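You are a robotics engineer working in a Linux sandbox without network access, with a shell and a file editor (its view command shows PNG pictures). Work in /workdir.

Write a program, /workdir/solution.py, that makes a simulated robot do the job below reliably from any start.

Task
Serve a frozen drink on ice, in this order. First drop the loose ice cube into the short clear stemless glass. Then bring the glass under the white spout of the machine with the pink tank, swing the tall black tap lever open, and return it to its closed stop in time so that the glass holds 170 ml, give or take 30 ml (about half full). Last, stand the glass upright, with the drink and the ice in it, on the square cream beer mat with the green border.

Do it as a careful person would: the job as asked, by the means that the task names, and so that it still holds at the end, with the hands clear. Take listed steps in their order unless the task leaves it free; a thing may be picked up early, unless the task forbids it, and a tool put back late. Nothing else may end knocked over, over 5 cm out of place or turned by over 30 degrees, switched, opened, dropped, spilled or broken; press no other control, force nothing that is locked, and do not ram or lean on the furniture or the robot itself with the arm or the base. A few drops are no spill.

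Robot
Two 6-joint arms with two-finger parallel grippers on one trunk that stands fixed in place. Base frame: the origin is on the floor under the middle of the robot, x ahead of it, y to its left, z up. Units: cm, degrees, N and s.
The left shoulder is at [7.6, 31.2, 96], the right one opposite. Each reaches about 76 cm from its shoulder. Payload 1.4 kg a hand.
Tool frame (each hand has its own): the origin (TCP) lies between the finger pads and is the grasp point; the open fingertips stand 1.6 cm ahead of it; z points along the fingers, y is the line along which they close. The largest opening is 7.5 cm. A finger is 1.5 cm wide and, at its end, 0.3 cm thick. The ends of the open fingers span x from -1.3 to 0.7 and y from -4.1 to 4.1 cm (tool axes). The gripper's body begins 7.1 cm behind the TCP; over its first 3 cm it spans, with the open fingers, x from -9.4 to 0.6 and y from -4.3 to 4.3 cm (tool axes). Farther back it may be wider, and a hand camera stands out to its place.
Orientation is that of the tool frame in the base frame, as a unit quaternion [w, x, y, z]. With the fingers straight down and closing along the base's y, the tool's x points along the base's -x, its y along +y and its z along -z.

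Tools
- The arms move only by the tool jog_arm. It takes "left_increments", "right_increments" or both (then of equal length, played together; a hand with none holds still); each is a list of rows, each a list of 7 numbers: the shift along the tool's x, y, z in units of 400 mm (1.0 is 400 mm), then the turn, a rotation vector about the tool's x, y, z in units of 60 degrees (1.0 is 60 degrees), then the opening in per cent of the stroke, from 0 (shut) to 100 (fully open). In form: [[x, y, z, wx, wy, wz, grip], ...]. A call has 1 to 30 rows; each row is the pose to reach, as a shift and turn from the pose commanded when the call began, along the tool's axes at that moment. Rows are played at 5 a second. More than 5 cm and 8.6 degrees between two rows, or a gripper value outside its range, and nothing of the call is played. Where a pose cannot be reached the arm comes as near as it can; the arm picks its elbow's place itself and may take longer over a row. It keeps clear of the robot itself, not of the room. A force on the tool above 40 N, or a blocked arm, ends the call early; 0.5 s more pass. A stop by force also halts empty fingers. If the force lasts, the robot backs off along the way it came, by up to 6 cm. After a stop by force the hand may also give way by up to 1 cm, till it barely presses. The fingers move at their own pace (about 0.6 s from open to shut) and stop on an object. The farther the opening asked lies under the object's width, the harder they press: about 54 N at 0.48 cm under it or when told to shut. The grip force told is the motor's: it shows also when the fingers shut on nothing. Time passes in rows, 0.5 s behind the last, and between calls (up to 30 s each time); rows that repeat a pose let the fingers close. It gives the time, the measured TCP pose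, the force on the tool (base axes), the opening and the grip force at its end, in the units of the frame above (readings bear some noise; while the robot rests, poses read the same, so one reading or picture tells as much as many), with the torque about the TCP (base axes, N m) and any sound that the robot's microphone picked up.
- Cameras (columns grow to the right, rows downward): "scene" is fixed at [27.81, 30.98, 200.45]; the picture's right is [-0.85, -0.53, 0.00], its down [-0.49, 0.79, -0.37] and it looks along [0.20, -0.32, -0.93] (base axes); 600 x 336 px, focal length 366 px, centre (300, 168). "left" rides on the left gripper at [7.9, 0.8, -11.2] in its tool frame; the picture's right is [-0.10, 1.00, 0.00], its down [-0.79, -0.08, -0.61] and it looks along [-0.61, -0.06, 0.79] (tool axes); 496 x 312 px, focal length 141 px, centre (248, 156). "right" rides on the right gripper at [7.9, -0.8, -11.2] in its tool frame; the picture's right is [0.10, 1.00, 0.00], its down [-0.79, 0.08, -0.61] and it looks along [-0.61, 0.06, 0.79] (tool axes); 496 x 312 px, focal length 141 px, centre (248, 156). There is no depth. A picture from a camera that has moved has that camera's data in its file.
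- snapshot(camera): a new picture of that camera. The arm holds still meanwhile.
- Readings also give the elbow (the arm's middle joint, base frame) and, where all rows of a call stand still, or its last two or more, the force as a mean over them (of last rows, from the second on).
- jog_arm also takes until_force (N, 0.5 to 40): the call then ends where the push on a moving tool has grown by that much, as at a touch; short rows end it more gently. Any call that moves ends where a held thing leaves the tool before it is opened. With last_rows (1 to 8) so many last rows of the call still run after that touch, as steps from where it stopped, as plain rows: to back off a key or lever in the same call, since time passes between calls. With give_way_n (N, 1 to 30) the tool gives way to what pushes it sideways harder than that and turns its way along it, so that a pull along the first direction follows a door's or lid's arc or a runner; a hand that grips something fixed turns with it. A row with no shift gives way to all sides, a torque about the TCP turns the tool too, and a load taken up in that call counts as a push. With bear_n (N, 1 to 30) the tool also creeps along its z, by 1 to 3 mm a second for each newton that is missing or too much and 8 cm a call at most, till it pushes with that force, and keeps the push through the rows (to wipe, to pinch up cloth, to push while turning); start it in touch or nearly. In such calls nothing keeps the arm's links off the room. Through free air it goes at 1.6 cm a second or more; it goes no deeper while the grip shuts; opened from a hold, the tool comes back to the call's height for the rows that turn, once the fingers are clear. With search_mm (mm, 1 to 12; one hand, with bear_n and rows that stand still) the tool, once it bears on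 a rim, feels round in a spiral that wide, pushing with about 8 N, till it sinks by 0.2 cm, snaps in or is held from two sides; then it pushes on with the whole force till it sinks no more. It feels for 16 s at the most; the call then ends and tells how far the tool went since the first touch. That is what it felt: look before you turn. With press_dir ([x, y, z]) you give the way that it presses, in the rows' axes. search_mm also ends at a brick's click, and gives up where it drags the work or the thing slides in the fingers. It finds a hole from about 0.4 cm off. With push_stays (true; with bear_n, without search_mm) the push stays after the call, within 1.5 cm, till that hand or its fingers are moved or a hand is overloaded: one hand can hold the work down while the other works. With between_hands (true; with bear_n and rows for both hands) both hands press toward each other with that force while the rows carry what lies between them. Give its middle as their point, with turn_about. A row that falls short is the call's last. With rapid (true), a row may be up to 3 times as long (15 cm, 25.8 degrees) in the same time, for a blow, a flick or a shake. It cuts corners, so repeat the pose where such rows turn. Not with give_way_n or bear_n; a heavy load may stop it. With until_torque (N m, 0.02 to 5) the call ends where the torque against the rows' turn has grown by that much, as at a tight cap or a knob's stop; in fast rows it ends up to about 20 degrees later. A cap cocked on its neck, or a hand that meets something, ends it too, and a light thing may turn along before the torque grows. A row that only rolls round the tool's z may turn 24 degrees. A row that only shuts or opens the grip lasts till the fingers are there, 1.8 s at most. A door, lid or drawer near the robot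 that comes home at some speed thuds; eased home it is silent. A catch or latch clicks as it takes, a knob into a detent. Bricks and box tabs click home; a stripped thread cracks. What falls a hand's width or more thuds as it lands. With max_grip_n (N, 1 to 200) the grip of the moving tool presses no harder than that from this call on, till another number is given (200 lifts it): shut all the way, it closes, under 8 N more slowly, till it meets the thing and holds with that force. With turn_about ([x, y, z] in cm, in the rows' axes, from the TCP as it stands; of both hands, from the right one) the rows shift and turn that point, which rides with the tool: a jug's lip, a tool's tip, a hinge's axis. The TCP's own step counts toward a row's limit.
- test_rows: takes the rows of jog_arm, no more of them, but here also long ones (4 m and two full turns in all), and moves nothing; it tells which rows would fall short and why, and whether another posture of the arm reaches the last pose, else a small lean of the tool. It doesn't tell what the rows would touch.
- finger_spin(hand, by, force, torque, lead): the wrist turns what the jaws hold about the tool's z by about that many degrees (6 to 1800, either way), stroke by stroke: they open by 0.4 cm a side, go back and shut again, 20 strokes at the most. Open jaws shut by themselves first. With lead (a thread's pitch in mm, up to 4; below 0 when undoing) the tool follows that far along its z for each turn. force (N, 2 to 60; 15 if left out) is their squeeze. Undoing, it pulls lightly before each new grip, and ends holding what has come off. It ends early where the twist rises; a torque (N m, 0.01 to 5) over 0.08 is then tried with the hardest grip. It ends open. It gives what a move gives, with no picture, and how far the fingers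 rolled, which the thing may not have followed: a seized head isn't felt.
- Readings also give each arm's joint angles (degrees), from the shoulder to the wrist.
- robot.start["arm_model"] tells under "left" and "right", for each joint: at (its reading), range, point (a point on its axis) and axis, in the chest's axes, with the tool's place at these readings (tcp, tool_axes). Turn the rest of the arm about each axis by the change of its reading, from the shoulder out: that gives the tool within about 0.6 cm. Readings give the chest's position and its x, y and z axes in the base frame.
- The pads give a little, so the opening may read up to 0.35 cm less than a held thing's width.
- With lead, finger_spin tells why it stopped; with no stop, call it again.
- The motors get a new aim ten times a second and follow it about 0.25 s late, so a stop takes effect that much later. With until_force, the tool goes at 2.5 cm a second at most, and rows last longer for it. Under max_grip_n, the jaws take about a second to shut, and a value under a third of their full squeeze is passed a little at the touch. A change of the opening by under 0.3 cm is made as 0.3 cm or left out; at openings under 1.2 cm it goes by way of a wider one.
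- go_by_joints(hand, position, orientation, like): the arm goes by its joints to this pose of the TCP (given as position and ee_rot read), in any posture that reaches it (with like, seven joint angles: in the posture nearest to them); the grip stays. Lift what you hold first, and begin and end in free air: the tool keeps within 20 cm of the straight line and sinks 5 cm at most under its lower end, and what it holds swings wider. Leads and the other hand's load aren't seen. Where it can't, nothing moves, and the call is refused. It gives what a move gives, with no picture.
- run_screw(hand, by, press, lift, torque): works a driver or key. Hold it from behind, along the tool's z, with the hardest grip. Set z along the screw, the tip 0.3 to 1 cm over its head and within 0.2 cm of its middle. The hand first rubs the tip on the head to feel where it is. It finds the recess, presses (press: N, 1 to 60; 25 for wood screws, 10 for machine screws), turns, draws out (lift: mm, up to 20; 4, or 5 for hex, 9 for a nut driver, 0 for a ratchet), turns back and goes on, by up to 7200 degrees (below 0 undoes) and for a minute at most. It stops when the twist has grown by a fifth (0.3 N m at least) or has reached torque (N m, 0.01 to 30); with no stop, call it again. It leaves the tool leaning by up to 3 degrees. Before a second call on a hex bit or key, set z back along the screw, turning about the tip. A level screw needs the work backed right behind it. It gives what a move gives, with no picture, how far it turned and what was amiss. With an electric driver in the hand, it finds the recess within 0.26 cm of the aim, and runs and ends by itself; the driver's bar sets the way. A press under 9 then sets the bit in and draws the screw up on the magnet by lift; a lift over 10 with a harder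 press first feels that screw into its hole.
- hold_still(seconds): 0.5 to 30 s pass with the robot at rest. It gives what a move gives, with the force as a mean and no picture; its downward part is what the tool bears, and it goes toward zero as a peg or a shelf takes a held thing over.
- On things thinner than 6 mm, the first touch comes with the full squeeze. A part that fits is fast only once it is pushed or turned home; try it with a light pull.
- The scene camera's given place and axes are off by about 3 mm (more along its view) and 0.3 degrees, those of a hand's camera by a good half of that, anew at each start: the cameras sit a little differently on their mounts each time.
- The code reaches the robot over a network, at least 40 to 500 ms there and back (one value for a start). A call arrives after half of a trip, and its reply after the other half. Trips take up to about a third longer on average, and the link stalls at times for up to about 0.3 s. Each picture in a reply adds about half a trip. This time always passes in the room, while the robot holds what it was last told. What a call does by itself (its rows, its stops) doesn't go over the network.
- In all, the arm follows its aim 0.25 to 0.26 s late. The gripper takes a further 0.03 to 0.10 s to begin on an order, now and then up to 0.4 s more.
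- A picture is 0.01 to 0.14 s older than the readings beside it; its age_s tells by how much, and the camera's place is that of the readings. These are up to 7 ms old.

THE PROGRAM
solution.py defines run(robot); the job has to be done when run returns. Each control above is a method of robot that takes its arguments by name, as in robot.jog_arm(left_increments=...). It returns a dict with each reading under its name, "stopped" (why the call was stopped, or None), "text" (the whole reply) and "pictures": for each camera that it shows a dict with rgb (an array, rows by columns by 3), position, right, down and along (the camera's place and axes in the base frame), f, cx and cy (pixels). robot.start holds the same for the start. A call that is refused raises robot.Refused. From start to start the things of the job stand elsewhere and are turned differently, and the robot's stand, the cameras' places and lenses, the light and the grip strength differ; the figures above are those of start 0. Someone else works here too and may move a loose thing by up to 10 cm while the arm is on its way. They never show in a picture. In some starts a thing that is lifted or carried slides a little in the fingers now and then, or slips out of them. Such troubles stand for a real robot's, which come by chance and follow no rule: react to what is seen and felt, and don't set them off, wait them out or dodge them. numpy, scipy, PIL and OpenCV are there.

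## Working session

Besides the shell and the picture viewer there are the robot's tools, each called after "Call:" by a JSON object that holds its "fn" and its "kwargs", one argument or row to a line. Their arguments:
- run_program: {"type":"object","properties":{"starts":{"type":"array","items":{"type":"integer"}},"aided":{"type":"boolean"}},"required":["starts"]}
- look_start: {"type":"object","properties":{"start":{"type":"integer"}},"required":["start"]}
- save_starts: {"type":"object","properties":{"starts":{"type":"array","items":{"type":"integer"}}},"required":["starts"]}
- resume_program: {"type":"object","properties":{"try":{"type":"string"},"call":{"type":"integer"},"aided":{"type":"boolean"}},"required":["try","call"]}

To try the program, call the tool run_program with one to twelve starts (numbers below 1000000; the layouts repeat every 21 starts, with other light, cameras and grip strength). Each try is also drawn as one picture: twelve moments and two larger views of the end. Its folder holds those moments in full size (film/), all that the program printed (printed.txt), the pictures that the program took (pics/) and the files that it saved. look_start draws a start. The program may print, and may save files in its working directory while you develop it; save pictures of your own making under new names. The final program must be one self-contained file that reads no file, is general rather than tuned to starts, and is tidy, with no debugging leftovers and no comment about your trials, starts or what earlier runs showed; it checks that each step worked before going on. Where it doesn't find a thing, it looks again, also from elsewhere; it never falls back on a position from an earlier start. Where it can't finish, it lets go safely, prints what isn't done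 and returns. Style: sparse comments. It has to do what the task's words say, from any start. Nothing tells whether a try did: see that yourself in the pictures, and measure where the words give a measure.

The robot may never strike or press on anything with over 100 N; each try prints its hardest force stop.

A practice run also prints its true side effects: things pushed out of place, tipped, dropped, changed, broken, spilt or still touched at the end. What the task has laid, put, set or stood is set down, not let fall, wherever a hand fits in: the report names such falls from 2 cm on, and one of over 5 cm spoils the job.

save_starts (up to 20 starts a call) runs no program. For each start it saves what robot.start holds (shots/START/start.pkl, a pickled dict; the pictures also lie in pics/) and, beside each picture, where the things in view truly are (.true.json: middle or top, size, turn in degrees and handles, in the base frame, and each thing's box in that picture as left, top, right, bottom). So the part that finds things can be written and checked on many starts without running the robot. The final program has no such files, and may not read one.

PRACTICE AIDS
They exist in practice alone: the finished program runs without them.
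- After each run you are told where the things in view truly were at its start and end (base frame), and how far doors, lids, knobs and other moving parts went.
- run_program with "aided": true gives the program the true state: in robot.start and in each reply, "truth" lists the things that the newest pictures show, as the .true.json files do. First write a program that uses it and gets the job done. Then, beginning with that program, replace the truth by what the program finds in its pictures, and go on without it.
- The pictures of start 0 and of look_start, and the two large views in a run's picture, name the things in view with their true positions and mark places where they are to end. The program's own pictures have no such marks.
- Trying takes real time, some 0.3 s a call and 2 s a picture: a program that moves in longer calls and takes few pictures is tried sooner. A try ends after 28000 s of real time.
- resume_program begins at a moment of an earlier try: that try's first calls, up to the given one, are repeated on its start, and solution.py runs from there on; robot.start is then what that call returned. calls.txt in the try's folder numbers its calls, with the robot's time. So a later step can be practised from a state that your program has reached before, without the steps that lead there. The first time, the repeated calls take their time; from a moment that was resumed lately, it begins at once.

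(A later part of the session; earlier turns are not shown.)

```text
truly, parts that move: frozen drink machine chill switch turns from -20 (shut) to 20 (open) degrees: -20 at the start, -20 to -20 on the way, -20 at the end; frozen drink machine stir switch turns from -20 (shut) to 20 (open) degrees: -20 at the start, -20 to -20 on the way, -20 at the end; cup cabinet top drawer slides from 0 (shut) to 380 (open) mm: 0 at the start, 0 to 0 on the way, 0 at the end; frozen drink tap turns from 0 (shut) to 35 (open) degrees: -0 at the start, -0 to -0 on the way, -0 at the end; mixer cabinet left door turns from 0 (shut) to 100 (open) degrees: 0 at the start, 0 to 0 on the way, 0 at the end; soda carbonator head slides from 0 (shut) to 40 (open) mm: 1.2 at the start, 1.2 to 1.2 on the way, 1.2 at the end; wine dispenser red wine button slides from 0 (shut) to 3 (open) mm: -0 at the start, -0 to -0 on the way, -0 at the end; glass froster frost button slides from 0 (shut) to 3 (open) mm: -0 at the start, -0 to -0 on the way, -0 at the end
left [ 39.28  16.62 110.07] [-21.73  61.64  -0.34] delta [-0.1   0.11  0.07] [ 0.27 -0.36 -0.34] w 7.49
right [ 39.26 -16.71 110.03] [21.69 61.9   0.28] delta [-0.12 -0.2   0.03] [-0.31 -0.1   0.28] w 7.49
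  look left survey [-0.25 -5.47 -0.13]
  look right survey [ 1.99 -1.84  3.52]
right [ 39.85 -27.01 117.95] [ 7.95 22.24 -2.57] delta [-0.02  0.03 -0.05] [-0.17  0.35  0.  ] w 7.49
  look right machine [ 1.38 -1.9   3.68]
right [ 46.81 -24.09 125.66] [ 1.45  2.39 -3.46] delta [-0.19 -0.09 -0.34] [0.01 0.44 0.2 ] w 7.49
  look right lever [ 1.46 -1.7   4.35]
right [ 36.1  -29.92 108.32] [ 4.06 46.21 -1.88] delta [0.1  0.08 0.32] [-0.07 -0.55  0.1 ] w 7.49
pitch 66
left [ 42.45  22.74 102.29] [-11.41  71.26  -0.09] delta [-0.2  -0.01  0.09] [-0.02 -0.22  0.09] w 7.49
  look left ice1 [-0.09 -5.65  0.08]
left [48.03 21.53 96.91] [-11.41  71.84  -0.15] delta [-0.47 -0.06  0.14] [-0.27  0.18 -0.04] w 7.49
  look left ice2 [-0.1  -5.52  0.06]
left [ 39.48  23.38 107.83] [-11.33  61.12  -0.28] delta [ 0.13 -0.02 -0.17] [-0.14  0.59 -0.17] w 7.49
left [ 57.06  19.96 105.86] [-11.08  30.44  -0.41] delta [-0.52 -0.04 -0.24] [-0.05  0.92 -0.31] w 7.49
  look left mat [-0.03 -5.44  0.08]
left [ 33.83  27.49 106.  ] [-4.92 67.38 -0.07] delta [-0.06 -0.07  0.  ] [ 0.02 -0.06 -0.01] w 7.49
right [ 44.72  -4.54 105.82] [36.75 35.3  -2.67] delta [-0.38 -0.12 -0.18] [-0.08  0.54  0.12] w 7.49
  look right glass1 [ 1.71 -1.37  3.44]
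right [ 48.36  -2.1  101.66] [36.27 24.18 -2.59] delta [-0.08  0.13  0.66] [ 0.12 -0.23 -0.13] w 7.49
  look right glass2 [ 1.5  -1.48  3.38]

start 50: the program ran to its end; ended at 38 s after 22 calls; force stops 0; side effects: none; picture: runs/009_start50/film.png
truly, at the start (base frame, cm): ice cube middle [49.0, 20.9, 91.2], turned 5.0 degrees; juice glass middle [58.0, -1.2, 94.6], turned 45.0 degrees; beer mat middle [59.1, 22.7, 90.1], turned 14.0 degrees; wine valve stopper middle [62.6, 38.0, 91.5], turned 90.0 degrees; finished riesling bottle middle [55.0, 50.0, 105.1], turned -90.0 degrees; frozen drink machine chill switch middle [66.3, -31.5, 109.4], turned to -20.0 degrees (shut -20.0, open 20.0); frozen drink machine stir switch middle [66.3, -16.5, 109.4], turned to -20.0 degrees (shut -20.0, open 20.0); lid middle [55.0, 50.0, 119.5], turned -90.0 degrees; tongs middle [55.5, 70.3, 91.5], turned 100.0 degrees; wine dispenser red wine button middle [67.3, -50.5, 113.8], slid to -0.0 (shut 0.0, open 0.3); mixer cabinet left door middle [48.9, 33.7, 47.0], turned to 0.0 degrees (shut 0.0, open 100.0); cup cabinet top drawer middle [63.5, -60.0, 69.2], slid to 0.0 (shut 0.0, open 38.0); frozen drink tap middle [59.2, -24.0, 126.5], turned to -0.0 degrees (shut 0.0, open 35.0)
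truly, at the end (base frame, cm): ice cube middle [49.0, 20.9, 91.2], turned 5.0 degrees; juice glass middle [58.0, -1.2, 94.6], turned 45.0 degrees; beer mat middle [59.1, 22.7, 90.1], turned 14.0 degrees; frozen drink machine stir switch middle [66.3, -16.5, 109.4], turned to -20.0 degrees (shut -20.0, open 20.0); wine valve stopper middle [52.6, 38.0, 91.5], turned 90.0 degrees; finished riesling bottle middle [55.0, 50.0, 105.1], turned -90.0 degrees; frozen drink machine chill switch middle [66.3, -31.5, 109.4], turned to -20.0 degrees (shut -20.0, open 20.0); frozen drink tap middle [59.2, -24.0, 126.5], turned to -0.0 degrees (shut 0.0, open 35.0); wine valve stopper middle [62.6, 38.0, 91.5], turned 90.0 degrees; lid middle [55.0, 50.0, 119.5], turned -90.0 degrees; soda carbonator head middle [80.0, 2.0, 120.9], slid to 0.12 (shut 0.0, open 4.0); frozen drink machine middle [77.0, -24.0, 117.3], turned -90.0 degrees; soda carbonator middle [84.4, 2.0, 108.0], turned -90.0 degrees
truly, parts that move: frozen drink machine chill switch turns from -20 (shut) to 20 (open) degrees: -20 at the start, -20 to -20 on the way, -20 at the end; frozen drink machine stir switch turns from -20 (shut) to 20 (open) degrees: -20 at the start, -20 to -20 on the way, -20 at the end; wine dispenser red wine button slides from 0 (shut) to 3 (open) mm: -0 at the start, -0 to -0 on the way, -0 at the end; mixer cabinet left door turns from 0 (shut) to 100 (open) degrees: 0 at the start, 0 to 0 on the way, 0 at the end; cup cabinet top drawer slides from 0 (shut) to 380 (open) mm: 0 at the start, 0 to 0 on the way, 0 at the end; frozen drink tap turns from 0 (shut) to 35 (open) degrees: -0 at the start, -0 to -0 on the way, -0 at the end; soda carbonator head slides from 0 (shut)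 to 40 (open) mm: 1.2 at the start, 1.2 to 1.2 on the way, 1.2 at the end; glass froster frost button slides from 0 (shut) to 3 (open) mm: -0 at the start, -0 to -0 on the way, -0 at the end
left [ 39.34  16.78 109.87] [-21.75  61.95  -0.03] delta [-0.04  0.27 -0.13] [ 0.25 -0.05 -0.03] w 7.5
right [ 39.42 -16.65 110.15] [21.62 61.52  0.35] delta [ 0.04 -0.14  0.15] [-0.38 -0.48  0.35] w 7.5
  look left survey [ 0.93  0.42 -1.8 ]
  look right survey [0.07 0.98 4.81]
right [ 39.87 -26.89 117.93] [ 6.73 19.38 -4.2 ] delta [-0.    0.15 -0.07] [0.05 0.35 0.31] w 7.5
  look right machine [-0.33  1.1   4.64]
right [ 46.75 -23.96 125.57] [-0.09 -0.25 -4.3 ] delta [-0.25  0.04 -0.43] [0.29 0.86 0.34] w 7.5
  look right lever [-0.19  1.03  4.2 ]
right [ 36.08 -29.96 108.49] [ 2.73 43.21 -2.93] delta [0.08 0.04 0.49] [-0.08 -0.79  0.2 ] w 7.5
pitch 66
left [ 40.98  22.49 102.26] [-13.43  65.51   1.51] delta [-0.19 -0.07  0.06] [-0.22 -0.08 -0.08] w 7.5
  look left ice1 [ 0.97  0.32 -1.69]
left [46.65 21.41 96.8 ] [-13.39  66.01   1.68] delta [-0.36  0.09  0.03] [-0.29  0.32  0.1 ] w 7.5
  look left ice2 [ 1.05  0.45 -1.73]
left [ 39.45  22.92 107.83] [-12.92  55.18   1.77] delta [ 0.19 -0.04 -0.17] [-0.16  0.63 -0.08] w 7.5
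left [ 49.15  24.04 106.49] [-7.77 23.19  1.97] delta [-0.04 -0.02  0.39] [-0.21 -0.35 -0.04] w 7.5
  look left mat [ 0.99  0.42 -1.36]
left [ 33.89  27.5  105.87] [-6.11 61.31  1.56] delta [-0.   -0.06 -0.13] [-0.38 -0.28  0.05] w 7.5
right [ 47.98  -6.9  105.87] [31.08 32.52 -3.48] delta [-0.4  -0.37 -0.13] [-0.01  0.54  0.16] w 7.5
  look right glass1 [0.03 1.34 4.49]
right [ 51.93  -4.6  101.78] [30.61 21.08 -4.07] delta [ 0.05 -0.01  0.78] [-0.11 -0.59  0.07] w 7.5
  look right glass2 [-0.02  1.32  4.41]

start 51: the program ran to its end; ended at 51 s after 23 calls; force stops 0; side effects: none; picture: runs/009_start51/film.png
truly, at the start (base frame, cm): ice cube middle [57.7, 38.3, 91.2], turned -94.0 degrees; juice glass middle [56.2, 0.1, 94.6], turned -133.0 degrees; beer mat middle [57.7, 13.9, 90.1], turned -36.0 degrees; wine valve stopper middle [56.0, 46.7, 91.5], turned 90.0 degrees; finished riesling bottle middle [55.0, 55.0, 105.1], turned -90.0 degrees; tongs middle [55.5, 75.3, 91.5], turned 100.0 degrees; frozen drink machine chill switch middle [66.3, -26.5, 109.4], turned to -20.0 degrees (shut -20.0, open 20.0); wine valve stopper middle [66.0, 46.7, 91.5], turned 90.0 degrees; lid middle [55.0, 55.0, 119.5], turned -90.0 degrees; cup cabinet top drawer middle [63.5, -55.0, 69.2], slid to 0.0 (shut 0.0, open 38.0); frozen drink tap middle [59.2, -19.0, 126.5], turned to -0.0 degrees (shut 0.0, open 35.0)
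truly, at the end (base frame, cm): ice cube middle [57.7, 38.3, 91.2], turned -94.0 degrees; juice glass middle [56.2, 0.1, 94.6], turned -133.0 degrees; beer mat middle [57.7, 13.9, 90.1], turned -36.0 degrees; frozen drink machine stir switch middle [66.3, -11.5, 109.4], turned to -20.0 degrees (shut -20.0, open 20.0); frozen drink machine chill switch middle [66.3, -26.5, 109.4], turned to -20.0 degrees (shut -20.0, open 20.0); frozen drink tap middle [59.2, -19.0, 126.5], turned to -0.0 degrees (shut 0.0, open 35.0); wine valve stopper middle [56.0, 46.7, 91.5], turned 90.0 degrees; finished riesling bottle middle [55.0, 55.0, 105.1], turned -90.0 degrees; lid middle [55.0, 55.0, 119.5], turned -90.0 degrees; frozen drink machine middle [77.0, -19.0, 117.3], turned -90.0 degrees; wine valve stopper middle [66.0, 46.7, 91.5], turned 90.0 degrees; soda carbonator head middle [83.4, 10.7, 120.9], slid to 0.12 (shut 0.0, open 4.0); soda carbonator middle [87.8, 10.7, 108.0], turned -90.0 degrees
truly, parts that move: frozen drink machine chill switch turns from -20 (shut) to 20 (open) degrees: -20 at the start, -20 to -20 on the way, -20 at the end; cup cabinet top drawer slides from 0 (shut) to 380 (open) mm: 0 at the start, 0 to 0 on the way, 0 at the end; frozen drink tap turns from 0 (shut) to 35 (open) degrees: -0 at the start, -0 to -0 on the way, -0 at the end; wine dispenser red wine button slides from 0 (shut) to 3 (open) mm: -0 at the start, -0 to -0 on the way, -0 at the end; wine dispenser size dial turns from 0 (shut) to 120 (open) degrees: 60 at the start, 60 to 60 on the way, 60 at the end; frozen drink machine stir switch turns from -20 (shut) to 20 (open) degrees: -20 at the start, -20 to -20 on the way, -20 at the end; glass froster frost button slides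 from 0 (shut) to 3 (open) mm: -0 at the start, -0 to -0 on the way, -0 at the end; ice crusher crank turns from 0 (shut) to 360 (open) degrees: -0 at the start, -0 to -0 on the way, -0 at the end
left [ 39.33  16.65 110.21] [-21.6   61.65  -0.26] delta [-0.05  0.14  0.21] [ 0.4  -0.35 -0.26] w 7.5
right [ 39.37 -16.75 109.96] [21.55 61.81  0.18] delta [-0.01 -0.24 -0.04] [-0.45 -0.19  0.18] w 7.5
  look left survey [-1.78 -2.29  4.01]
  look right survey [1.69 0.56 2.43]
right [ 39.97 -26.98 117.92] [ 7.56 20.02 -1.8 ] delta [ 0.1   0.06 -0.08] [ 0.15  0.55 -0.08] w 7.5
  look right machine [1.21 0.65 2.68]
right [ 46.95 -19.09 125.78] [ 1.62  0.04 -2.59] delta [-0.05 -0.09 -0.22] [0.43 0.66 0.1 ] w 7.5
  look right lever [1.35 0.77 2.63]
right [ 36.13 -30.05 108.43] [ 2.4  43.24 -0.79] delta [ 0.13 -0.05  0.43] [-0.4  -1.01  0.14] w 7.5
pitch 66
left [ 49.52  36.83 102.65] [12.01 67.57 -3.21] delta [-0.28 -0.2   0.45] [-0.12 -0.77 -0.02] w 7.5
  look left ice1 [-1.57 -2.19  4.28]
left [55.49 37.89 97.18] [12.34 68.29 -3.31] delta [-0.2  -0.09  0.41] [-0.11  0.04 -0.2 ] w 7.5
  look left ice2 [-1.1  -2.24  5.44]
left [ 39.65  35.4  107.91] [12.92 57.4  -4.15] delta [ 0.08  0.01 -0.09] [-0.11  0.09 -0.2 ] w 7.5
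left [ 47.96  17.08 106.55] [-16.07  25.85  -5.32] delta [-0.19  0.21  0.45] [-0.09 -0.35  0.08] w 7.5
  look left mat [-1.51 -2.36  4.11]
left [ 33.83  27.51 106.06] [-1.88 64.11 -3.57] delta [-0.06 -0.05  0.06] [ 0.14 -0.31 -0.37] w 7.5
right [ 46.34  -5.83 105.81] [33.7  32.89 -1.58] delta [-0.43 -0.27 -0.19] [ 0.21  0.64 -0.09] w 7.5
  look right glass1 [1.4  1.05 2.61]
right [ 50.17  -3.57 101.6 ] [33.24 21.43 -2.04] delta [-0.03 -0.07  0.6 ] [ 0.   -0.55 -0.16] w 7.5
  look right glass2 [1.45 1.05 2.65]

start 52: the program ran to its end; ended at 40 s after 22 calls; force stops 0; side effects: none; picture: runs/009_start52/film.png
truly, at the start (base frame, cm): ice cube middle [50.0, 19.0, 91.2], turned 53.0 degrees; juice glass middle [52.8, 7.8, 94.6], turned -113.0 degrees; beer mat middle [69.0, 25.8, 90.1], turned -60.0 degrees; wine valve stopper middle [49.6, 43.0, 91.5], turned 90.0 degrees; wine valve stopper middle [59.6, 43.0, 91.5], turned 90.0 degrees; finished riesling bottle middle [55.0, 55.0, 105.1], turned -90.0 degrees; frozen drink machine stir switch middle [66.3, -11.5, 109.4], turned to -20.0 degrees (shut -20.0, open 20.0); cup cabinet top drawer middle [63.5, -55.0, 69.2], slid to 0.0 (shut 0.0, open 38.0); wine dispenser red wine button middle [67.3, -45.5, 113.8], slid to -0.0 (shut 0.0, open 0.3); lid middle [55.0, 55.0, 119.5], turned -90.0 degrees; mixer cabinet left door middle [48.9, 38.7, 47.0], turned to 0.0 degrees (shut 0.0, open 100.0); frozen drink tap middle [59.2, -19.0, 126.5], turned to -0.0 degrees (shut 0.0, open 35.0)
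truly, at the end (base frame, cm): ice cube middle [57.5, 18.2, 91.2], turned 63.0 degrees; juice glass middle [52.8, 7.8, 94.6], turned -113.0 degrees; beer mat middle [69.0, 25.8, 90.1], turned -60.0 degrees; frozen drink machine stir switch middle [66.3, -11.5, 109.4], turned to -20.0 degrees (shut -20.0, open 20.0); wine valve stopper middle [49.6, 43.0, 91.5], turned 90.0 degrees; wine valve stopper middle [59.6, 43.0, 91.5], turned 90.0 degrees; finished riesling bottle middle [55.0, 55.0, 105.1], turned -90.0 degrees; frozen drink tap middle [59.2, -19.0, 126.5], turned to -0.0 degrees (shut 0.0, open 35.0); soda carbonator head middle [77.0, 7.0, 120.9], slid to 0.12 (shut 0.0, open 4.0); frozen drink machine chill switch middle [66.3, -26.5, 109.4], turned to -20.0 degrees (shut -20.0, open 20.0); lid middle [55.0, 55.0, 119.5], turned -90.0 degrees; soda carbonator middle [81.4, 7.0, 108.0], turned -90.0 degrees; frozen drink machine middle [77.0, -19.0, 117.3], turned -90.0 degrees
truly, parts that move: frozen drink machine stir switch turns from -20 (shut) to 20 (open) degrees: -20 at the start, -20 to -20 on the way, -20 at the end; cup cabinet top drawer slides from 0 (shut) to 380 (open) mm: 0 at the start, 0 to 0 on the way, 0 at the end; wine dispenser red wine button slides from 0 (shut) to 3 (open) mm: -0 at the start, -0 to -0 on the way, -0 at the end; mixer cabinet left door turns from 0 (shut) to 100 (open) degrees: 0 at the start, 0 to 0 on the way, 0 at the end; frozen drink tap turns from 0 (shut) to 35 (open) degrees: -0 at the start, -0 to -0 on the way, -0 at the end; soda carbonator head slides from 0 (shut) to 40 (open) mm: 1.2 at the start, 1.2 to 1.2 on the way, 1.2 at the end; wine dispenser size dial turns from 0 (shut) to 120 (open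) degrees: 60 at the start, 60 to 60 on the way, 60 at the end; frozen drink machine chill switch turns from -20 (shut) to 20 (open) degrees: -20 at the start, -20 to -20 on the way, -20 at the end
left [ 39.21  16.67 109.91] [-21.55  61.35  -0.09] delta [-0.17  0.16 -0.09] [ 0.45 -0.65 -0.09] w 7.51
right [ 39.32 -16.71 110.09] [21.38 61.63 -0.06] delta [-0.06 -0.2   0.09] [-0.62 -0.37 -0.06] w 7.51
  look left survey [0.03 4.1  0.96]
  look right survey [0.59 1.52 2.78]
right [ 39.91 -26.99 117.88] [ 6.67 19.21 -2.49] delta [ 0.04  0.05 -0.12] [ 0.2   0.72 -0.06] w 7.51
  look right machine [0.13 1.35 2.6 ]
right [ 46.89 -19.08 125.61] [ 0.38 -0.96 -2.52] delta [-0.11 -0.08 -0.39] [0.28 0.38 0.08] w 7.51
  look right lever [0.16 1.25 1.78]
right [ 36.16 -29.88 108.31] [ 1.18 42.47 -1.02] delta [0.16 0.12 0.31] [-0.18 -1.29  0.13] w 7.51
pitch 66
left [ 42.09  20.98 102.27] [-13.2   61.43  -0.19] delta [-0.15  0.04  0.07] [-0.04 -0.48  0.2 ] w 7.51
  look left ice1 [0.21 4.1  0.96]
left [47.63 19.69 96.86] [-13.07  62.13  -0.19] delta [-0.4   0.2   0.09] [0.01 0.22 0.05] w 7.51
  look left ice2 [0.09 4.13 1.07]
left [ 39.13  21.71 107.76] [-13.2   51.61  -0.52] delta [ 0.15 -0.04 -0.24] [-0.07  0.74  0.05] w 7.51
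left [ 58.64  26.36 106.06] [-3.55 20.43 -0.89] delta [-0.38 -0.11 -0.04] [-0.22  0.56  0.07] w 7.51
  look left mat [0.37 4.22 1.1 ]
left [ 33.96  27.7  105.81] [-3.76 57.33 -0.21] delta [ 0.07  0.14 -0.19] [ 0.1  -0.45  0.03] w 7.51
right [ 43.9    0.58 105.93] [39.83 32.21 -1.47] delta [-0.34 -0.31 -0.07] [-0.19  0.46 -0.05] w 7.51
  look right glass1 [0.51 1.78 2.44]
right [ 47.29   3.31 101.94] [40.11 20.64 -1.94] delta [-0.06 -0.09  0.94] [-0.2  -0.59  0.14] w 7.51
  look right glass2 [0.3  1.88 2.47]

start 53: the program ran to its end; ended at 37 s after 22 calls; force stops 0; side effects: none; picture: runs/009_start53/film.png
truly, at the start (base frame, cm): ice cube middle [52.1, 19.2, 91.2], turned 132.0 degrees; juice glass middle [53.7, -5.8, 94.6], turned -101.0 degrees; beer mat middle [60.8, 13.9, 90.1], turned 79.0 degrees; wine valve stopper middle [50.9, 38.0, 91.5], turned 90.0 degrees; wine valve stopper middle [60.9, 38.0, 91.5], turned 90.0 degrees; finished riesling bottle middle [55.0, 50.0, 105.1], turned -90.0 degrees; frozen drink machine chill switch middle [66.3, -31.5, 109.4], turned to -20.0 degrees (shut -20.0, open 20.0); frozen drink machine stir switch middle [66.3, -16.5, 109.4], turned to -20.0 degrees (shut -20.0, open 20.0); lid middle [55.0, 50.0, 119.5], turned -90.0 degrees; mixer cabinet left door middle [48.9, 33.7, 47.0], turned to 0.0 degrees (shut 0.0, open 100.0); tongs middle [55.5, 70.3, 91.5], turned 100.0 degrees; cup cabinet top drawer middle [63.5, -60.0, 69.2], slid to 0.0 (shut 0.0, open 38.0); frozen drink tap middle [59.2, -24.0, 126.5], turned to -0.0 degrees (shut 0.0, open 35.0)
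truly, at the end (base frame, cm): ice cube middle [52.1, 19.2, 91.2], turned 132.0 degrees; juice glass middle [60.5, -7.9, 94.6], turned -101.0 degrees; beer mat middle [60.8, 13.9, 90.1], turned 79.0 degrees; frozen drink machine stir switch middle [66.3, -16.5, 109.4], turned to -20.0 degrees (shut -20.0, open 20.0); wine valve stopper middle [50.9, 38.0, 91.5], turned 90.0 degrees; frozen drink machine chill switch middle [66.3, -31.5, 109.4], turned to -20.0 degrees (shut -20.0, open 20.0); finished riesling bottle middle [55.0, 50.0, 105.1], turned -90.0 degrees; frozen drink tap middle [59.2, -24.0, 126.5], turned to -0.0 degrees (shut 0.0, open 35.0); wine valve stopper middle [60.9, 38.0, 91.5], turned 90.0 degrees; lid middle [55.0, 50.0, 119.5], turned -90.0 degrees; soda carbonator head middle [78.3, 2.0, 120.9], slid to 0.12 (shut 0.0, open 4.0); frozen drink machine middle [77.0, -24.0, 117.3], turned -90.0 degrees; soda carbonator middle [82.7, 2.0, 108.0], turned -90.0 degrees
truly, parts that move: frozen drink machine chill switch turns from -20 (shut) to 20 (open) degrees: -20 at the start, -20 to -20 on the way, -20 at the end; frozen drink machine stir switch turns from -20 (shut) to 20 (open) degrees: -20 at the start, -20 to -20 on the way, -20 at the end; mixer cabinet left door turns from 0 (shut) to 100 (open) degrees: 0 at the start, 0 to 0 on the way, 0 at the end; cup cabinet top drawer slides from 0 (shut) to 380 (open) mm: 0 at the start, 0 to 0 on the way, 0 at the end; frozen drink tap turns from 0 (shut) to 35 (open) degrees: -0 at the start, -0 to -0 on the way, -0 at the end; wine dispenser red wine button slides from 0 (shut) to 3 (open) mm: -0 at the start, -0 to -0 on the way, -0 at the end; soda carbonator head slides from 0 (shut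) to 40 (open) mm: 1.2 at the start, 1.2 to 1.2 on the way, 1.2 at the end; glass froster frost button slides from 0 (shut) to 3 (open) mm: -0 at the start, -0 to -0 on the way, -0 at the end
left [ 39.37  16.77 110.02] [-21.55  61.81  -0.18] delta [-0.01  0.26  0.02] [ 0.45 -0.19 -0.18] w 7.49
right [ 39.24 -16.63 110.03] [21.55 61.7   0.15] delta [-0.14 -0.12  0.03] [-0.45 -0.3   0.15] w 7.49
  look left survey [-1.74  1.19  1.03]
  look right survey [-1.06 -1.51  1.17]
right [ 39.8  -26.96 117.91] [ 4.34 21.75 -1.56] delta [-0.07  0.08 -0.09] [-0.08  0.26 -0.09] w 7.49
  look right machine [-1.1  -1.55  0.98]
right [ 46.84 -24.15 125.53] [-1.04  2.26 -0.91] delta [-0.16 -0.15 -0.47] [0.05 0.72 0.08] w 7.49
  look right lever [-0.92 -1.53  1.07]
right [ 36.16 -30.01 108.4 ] [-0.2  45.43 -1.4 ] delta [ 0.16 -0.01  0.4 ] [-0.33 -1.1  -0.  ] w 7.49
pitch 66
left [ 44.09  21.01 102.23] [-13.22  64.37  -2.19] delta [-0.22 -0.01  0.03] [-0.24 -0.43 -0.18] w 7.49
  look left ice1 [-1.74  1.1   1.27]
left [49.68 19.69 96.79] [-12.92  65.34  -2.12] delta [-0.44  0.03  0.02] [-0.17  0.45 -0.02] w 7.49
  look left ice2 [-1.77  1.26  1.34]
left [ 39.2   22.11 107.96] [-13.24  54.43  -2.16] delta [ 0.1  -0.13 -0.04] [-0.11  0.71  0.06] w 7.49
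left [ 51.09  16.92 106.69] [-17.25  22.28  -2.17] delta [-0.12  0.2   0.59] [ 0.22 -0.43 -0.24] w 7.49
  look left mat [-1.53  1.35  1.01]
left [ 33.89  27.49 105.93] [-5.14 60.21 -1.95] delta [-0.   -0.07 -0.07] [-0.3  -0.43 -0.12] w 7.49
right [ 43.6  -10.91 106.13] [26.83 34.61 -1.17] delta [-0.29 -0.13  0.13] [0.1  0.09 0.23] w 7.49
  look right glass1 [-0.95 -1.42  0.76]
right [ 47.31  -8.93 101.61] [26.47 24.14 -1.05] delta [-0.15  0.04  0.61] [ 0.13 -0.28  0.04] w 7.49
  look right glass2 [-0.96 -1.36  0.71]
```

```bash
cd /workdir; ls; ls dev runs; wc -l dev/*.py solution.py; cat solution.py
```

```text
dev
out
pics
runs
shots
solution.py
start0
dev:
__pycache__
crop.py
fitprof.py
gl.py
lib.py
lib2.py
lib3.py
manh.py
pnp.py
sheet.py
tab.py
util.py

runs:
002_start1
004_start2
005_start2
006_start2
007_start2
008_start2
009_start42
009_start43
009_start44
009_start45
009_start46
009_start47
009_start48
009_start49
009_start50
009_start51
009_start52
009_start53
   12 dev/crop.py
   44 dev/fitprof.py
   51 dev/gl.py
   46 dev/lib.py
   31 dev/lib2.py
   46 dev/lib3.py
   51 dev/manh.py
   26 dev/pnp.py
   16 dev/sheet.py
   12 dev/tab.py
   29 dev/util.py
   28 solution.py
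  392 total
import sys; sys.path.insert(0,'/workdir/dev')
from lib3 import *
def run(robot):
    b=Bot(robot); T=truth(robot.start); L=Arm(b,'left'); Rr=Arm(b,'right')
    g=np.array(T['juice glass']['centre']); g[2]=90; ice=np.array(T['ice cube']['centre']); mat=np.array(T['beer mat']['centre'])
    try:
        a=az('left',L.cp); L.move(L.polar(a,27,104,72),L.polar(a/2-12,28,107,66),L.polar(-22,36,110,62))
        Rr.move(Rr.polar(0,27,104,72),Rr.polar(22,36,110,62))
        L.look('survey'); Rr.look('survey'); b.snap('scene','survey')
        Rr.move(Rr.polar(5,34,118,20)); Rr.look('machine')
        ty=truth(b.log[-1][1])['frozen drink tap']['centre'][1]
        Rr.move(([47,ty,126],orient(0,0))); Rr.look('lever')
        Rr.move(Rr.polar(0,30,108,45))
        a=az('left',ice)
        for p in range(66,39,-2):
            R=orient(a,p)
            if ok('left',ice,R) and ok('left',ice-R[:,2]*5+[0,0,1],R) and ok('left',ice-hv(a)*8+[0,0,11],R): break
        print('pitch',p)
        L.move(L.polar(a,34,106,58),(ice-hv(a)*8+[0,0,11],R)); L.look('ice1')
        L.move((ice-R[:,2]*5+[0,0,1],R)); L.look('ice2')
        L.move((ice-hv(a)*8+[0,0,13],R),L.polar(a,34,108,55))
        a=az('left',mat)
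        L.move(L.polar(a,34,108,45),(mat-hv(a)*10+[0,0,16],orient(a,24))); L.look('mat')
        L.move(L.polar(a,34,108,45),L.polar(-5,28,106,62))
        a=az('right',g)
        Rr.move(Rr.polar(a,32,108,45),(g-hv(a)*11+[0,0,16],orient(a,33))); Rr.look('glass1')
        Rr.move((g-hv(a)*7+[0,0,11],orient(a,23))); Rr.look('glass2')
    finally: b.save()
```

```bash
cd /workdir; cat dev/util.py dev/lib.py dev/lib2.py dev/lib3.py
```

```text
import cv2,numpy as np,json,pickle
def load(s): return pickle.load(open(f'/workdir/shots/{s}/start.pkl','rb'))
def things(s,c):
    return {t['name']:t for t in json.load(open(f'/workdir/shots/{s}/pics/000_{c}.true.json'))['things']}
def alltruth(s):
    T={}
    for c in ['scene','left','right']:
        for k,v in things(s,c).items(): T.setdefault(k,v)
    return T
def tapy(s):
    T=alltruth(s)
    if 'frozen drink tap' in T: return T['frozen drink tap']['centre'][1]
    if 'finished riesling bottle' in T: return T['finished riesling bottle']['centre'][1]-74
    return T['frozen drink machine stir switch']['centre'][1]-7.5
def proj(p,X):
    d=np.asarray(X,float)-p['position']
    z=d@p['along']
    return np.stack([p['cx']+p['f']*(d@p['right'])/z,p['cy']+p['f']*(d@p['down'])/z],-1)
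def ray(p,u,v):
    return np.array(p['along'])+np.array(p['right'])*(u-p['cx'])/p['f']+np.array(p['down'])*(v-p['cy'])/p['f']
def zoom(im,box,k,grid=10):
    x0,y0,x1,y1=box
    c=cv2.resize(im[y0:y1,x0:x1],None,fx=k,fy=k,interpolation=cv2.INTER_CUBIC)
    if grid:
      for x in range((x0//grid+1)*grid,x1,grid):
        cv2.line(c,((x-x0)*k,0),((x-x0)*k,8),(0,255,255),1); cv2.putText(c,str(x),((x-x0)*k-10,20),0,0.35,(0,255,255),1)
      for y in range((y0//grid+1)*grid,y1,grid):
        cv2.line(c,(0,(y-y0)*k),(8,(y-y0)*k),(0,255,255),1); cv2.putText(c,str(y),(10,(y-y0)*k+4),0,0.35,(0,255,255),1)
    return c
import numpy as np, pickle
from scipy.spatial.transform import Rotation as Rot
np.set_printoptions(precision=2,suppress=True,linewidth=160)
def orient(h,p,r=0.0):
    h,p=np.radians([h,p])
    z=np.array([np.cos(p)*np.cos(h),np.cos(p)*np.sin(h),-np.sin(p)]); y=np.array([-np.sin(h),np.cos(h),0])
    return np.stack([np.cross(y,z),y,z],1)@Rot.from_euler('z',r,degrees=True).as_matrix()
def hpr(R):
    z=R[:,2]; y=R[:,1]
    h=np.degrees(np.arctan2(-y[0],y[1])); p=np.degrees(np.arctan2(-z[2],z[0]*np.cos(np.radians(h))+z[1]*np.sin(np.radians(h))))
    return np.array([h,p,np.degrees(np.arcsin(y[2]))])
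def quat(q): return Rot.from_quat([q[1],q[2],q[3],q[0]]).as_matrix()
class Bot:
    def __init__(s,robot):
        s.r=robot; s.last=robot.start; s.log=[('start',robot.start)]; s.grip={h:min(100,robot.start[h+'_grip_width']/7.5*100) for h in('left','right')}
    def pose(s,h): return np.array(s.last[h+'_position'],float),quat(s.last[h+'_ee_rot'])
    def rec(s,tag,rep):
        if 'left_position' in rep: s.last=rep
        s.log.append((tag,rep)); return rep
    def save(s): pickle.dump(s.log,open('log.pkl','wb'))
    def snap(s,c,tag=''):
        rep=s.r.snapshot(camera=c); s.log.append(('snap '+c+' '+tag,dict(rep,state={k:v for k,v in s.last.items() if k not in('pictures','text')}))); return rep['pictures'][c]
    def play(s,h,poses,grips=None,**kw):
        p0,R0=s.pose(h)
        if grips is None: grips=[s.grip[h]]*len(poses)
        for i in range(0,len(poses),30):
            rows=[[*(R0.T@(p-p0)/40),*(Rot.from_matrix(R0.T@R).as_rotvec(degrees=True)/60),g] for (p,R),g in zip(poses[i:i+30],grips[i:i+30])]
            rep=s.rec('jog '+h,s.r.jog_arm(**{h+'_increments':[[float(v) for v in r] for r in rows]},**kw))
            p0,R0=poses[min(i+29,len(poses)-1)]
            if rep['stopped']: print('STOP',rep['stopped']); break
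        s.grip[h]=grips[-1]
        return rep
    def move(s,h,p,R=None,step=3.0,turn=6.0,**kw):
        p0,R0=s.pose(h); p=np.array(p,float)
        if R is None: R=R0
        w=Rot.from_matrix(R0.T@R).as_rotvec()
        n=int(np.ceil(max(np.linalg.norm(p-p0)/step,np.degrees(np.linalg.norm(w))/turn,0.5)*1.3))+1
        t=np.arange(1,n+1)/n; t=0.5*t+0.5*t*t*(3-2*t)
        rep=s.play(h,[(p0+(p-p0)*u,R0@Rot.from_rotvec(w*u).as_matrix()) for u in t],**kw)
        s.show(h,p,R); return rep
    def show(s,h,p=None,R=None):
        q,Q=s.pose(h); L=s.last
        print(f"t={L['clock']:.1f} {h} at",q,hpr(Q),'' if p is None else f"err {q-p} {Rot.from_matrix(Q@R.T).as_rotvec(degrees=True)}",'F',L[h+'_contact_force'],'w',L[h+'_grip_width'],L[h+'_grasp_force'])
    def hand(s,h,width,n=1,**kw):
        p,R=s.pose(h); rep=s.play(h,[(p,R)]*n,[width/7.5*100]*n,**kw); s.show(h); return rep
def truth(rep): return {t['name']:t for t in (rep['truth']['things'] if isinstance(rep['truth'],dict) else rep['truth'])}
from lib import *
from manh import square,turned
from gl import *
from scipy.optimize import minimize
class Bot2(Bot):
    def __init__(s,robot):
        super().__init__(robot); s.E={h:np.eye(3) for h in('left','right')}; s.t={h:np.zeros(3) for h in s.E}
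    def pose(s,h):
        p,R=super().pose(h); return p+s.t[h],R@s.E[h]
    def play(s,h,poses,grips=None,**kw):
        E=s.E[h]; t=s.t[h]; s.E[h]=np.eye(3); s.t[h]=np.zeros(3)
        try: return super().play(h,[(p-t,R@E.T) for p,R in poses],grips,**kw)
        finally: s.E[h]=E; s.t[h]=t
    def look(s,h,tag=''):
        p=s.snap(h,tag); P,R=Bot.pose(s,h); Q=square(p)[0]; s.E[h]=R.T@Q@R
        v=turned(p,Q,P); v['position']=v['position']+s.t[h]
        print('  look',h,Rot.from_matrix(s.E[h]).as_rotvec(degrees=True))
        return v
    def settle(s,h,p,R,tol=0.25,n=4):
        for i in range(n):
            q,Q=s.pose(h)
            if np.linalg.norm(q-p)<tol: break
            s.move(h,p,R)
def fit_glass(v,c,span=2.5):
    F=field(v['rgb'])
    d=c-v['position']; d[2]=0; d/=np.linalg.norm(d); A=np.array([d,[-d[1],d[0],0],[0,0,1]])
    G=c+grid(np.arange(-span-1,span+1.01,0.5),np.arange(-span,span+.01,0.2),np.arange(-1.4,1.41,0.2))@A
    sc=gscore(v,F,G); b=G[sc.argmax()]
    G=b+grid(np.arange(-.6,.61,0.1),np.arange(-.2,.21,0.04),np.arange(-.3,.31,0.05))@A
    sc=gscore(v,F,G); print('  glass',G[sc.argmax()],sc.max())
    return G[sc.argmax()]
from lib import *
from manh import square,turned
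BASE={'left':np.array([6.,30,0]),'right':np.array([6.,-30,0])}
def hv(h): return np.array([np.cos(np.radians(h)),np.sin(np.radians(h)),0])
def az(h,p): d=np.asarray(p)-BASE[h]; return np.degrees(np.arctan2(d[1],d[0]))
def ik(h,p,R):
    w=p-16.65*R[:,2]-4.4*R[:,0]-BASE[h]-[0,0,96]
    a=np.arctan2(w[1],w[0]); e=np.array([np.cos(a),np.sin(a),0]); n=np.array([-e[1],e[0],0])
    side=R[:,2]@n; d=R[:,2]-side*n; d/=np.linalg.norm(d)
    q=w-7.4*d-2*e; r,z=q@e,q[2]; D=np.hypot(r,z)
    if D>51.6: return None
    bend=np.arccos((D*D-26.4**2-25.22**2)/(2*26.4*25.22))
    j2=np.arctan2(r,z)-np.arctan2(25.22*np.sin(bend),26.4+25.22*np.cos(bend))
    j2,bend,tip=np.degrees([j2,bend,np.arctan2(d@e,d[2])%(2*np.pi)])
    return np.array([np.degrees(a),j2,bend+13.76,tip-j2-bend-13.76,np.degrees(np.arcsin(side)),D])
def ok(h,p,R):
    j=ik(h,p,R); return j is not None and j[5]<50.6 and j[2]<168 and abs(j[3])<84
class Arm:
    def __init__(s,b,h):
        s.b=b; s.h=h; s.cp,s.cR=b.pose(h); s.E=np.eye(3); s.g=100
    def pose(s):
        p,R=s.b.pose(s.h); return p,R@s.E
    def play(s,poses,**kw):
        for i in range(0,len(poses),30):
            part=[(p,R@s.E.T) for p,R in poses[i:i+30]]
            rows=[[float(v) for v in [*(s.cR.T@(p-s.cp)/40),*(Rot.from_matrix(s.cR.T@R).as_rotvec(degrees=True)/60),s.g]] for p,R in part]
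            rep=s.b.rec('jog '+s.h,s.b.r.jog_arm(**{s.h+'_increments':rows},**kw))
            s.cp,s.cR=part[-1]
            if rep['stopped'] or 'out of reach' in rep['text']:
                print('STOP',rep['stopped'],[l for l in rep['text'].split('\n') if 'reach' in l]); s.cp,s.cR=s.b.pose(s.h); break
        p,R=s.b.pose(s.h)
        print(s.h,p,hpr(R),'delta',p-s.cp,hpr(R)-hpr(s.cR),'w',rep[s.h+'_grip_width'])
    def move(s,*way,step=3.0,turn=6.0,**kw):
        p0,R0=s.cp,s.cR@s.E; poses=[]
        for p,R in way:
            p=np.array(p,float); w=Rot.from_matrix(R0.T@R).as_rotvec()
            n=int(np.ceil(max(np.linalg.norm(p-p0)/step,np.degrees(np.linalg.norm(w))/turn,0.5)*1.3))+1
            t=np.arange(1,n+1)/n; t=0.5*t+0.5*t*t*(3-2*t)
            poses+=[(p0+(p-p0)*u,R0@Rot.from_rotvec(w*u).as_matrix()) for u in t]; p0,R0=p,R
        s.play(poses,**kw)
    def polar(s,a,r,z,p): return BASE[s.h]+hv(a)*r+[0,0,z],orient(a,p)
    def look(s,tag,use=True):
        p=s.b.snap(s.h,tag); P,R=s.b.pose(s.h); Q=square(p)[0]
        if use: s.E=R.T@Q@R
        print('  look',s.h,tag,Rot.from_matrix(R.T@Q@R).as_rotvec(degrees=True))
        return turned(p,Q,P)
```

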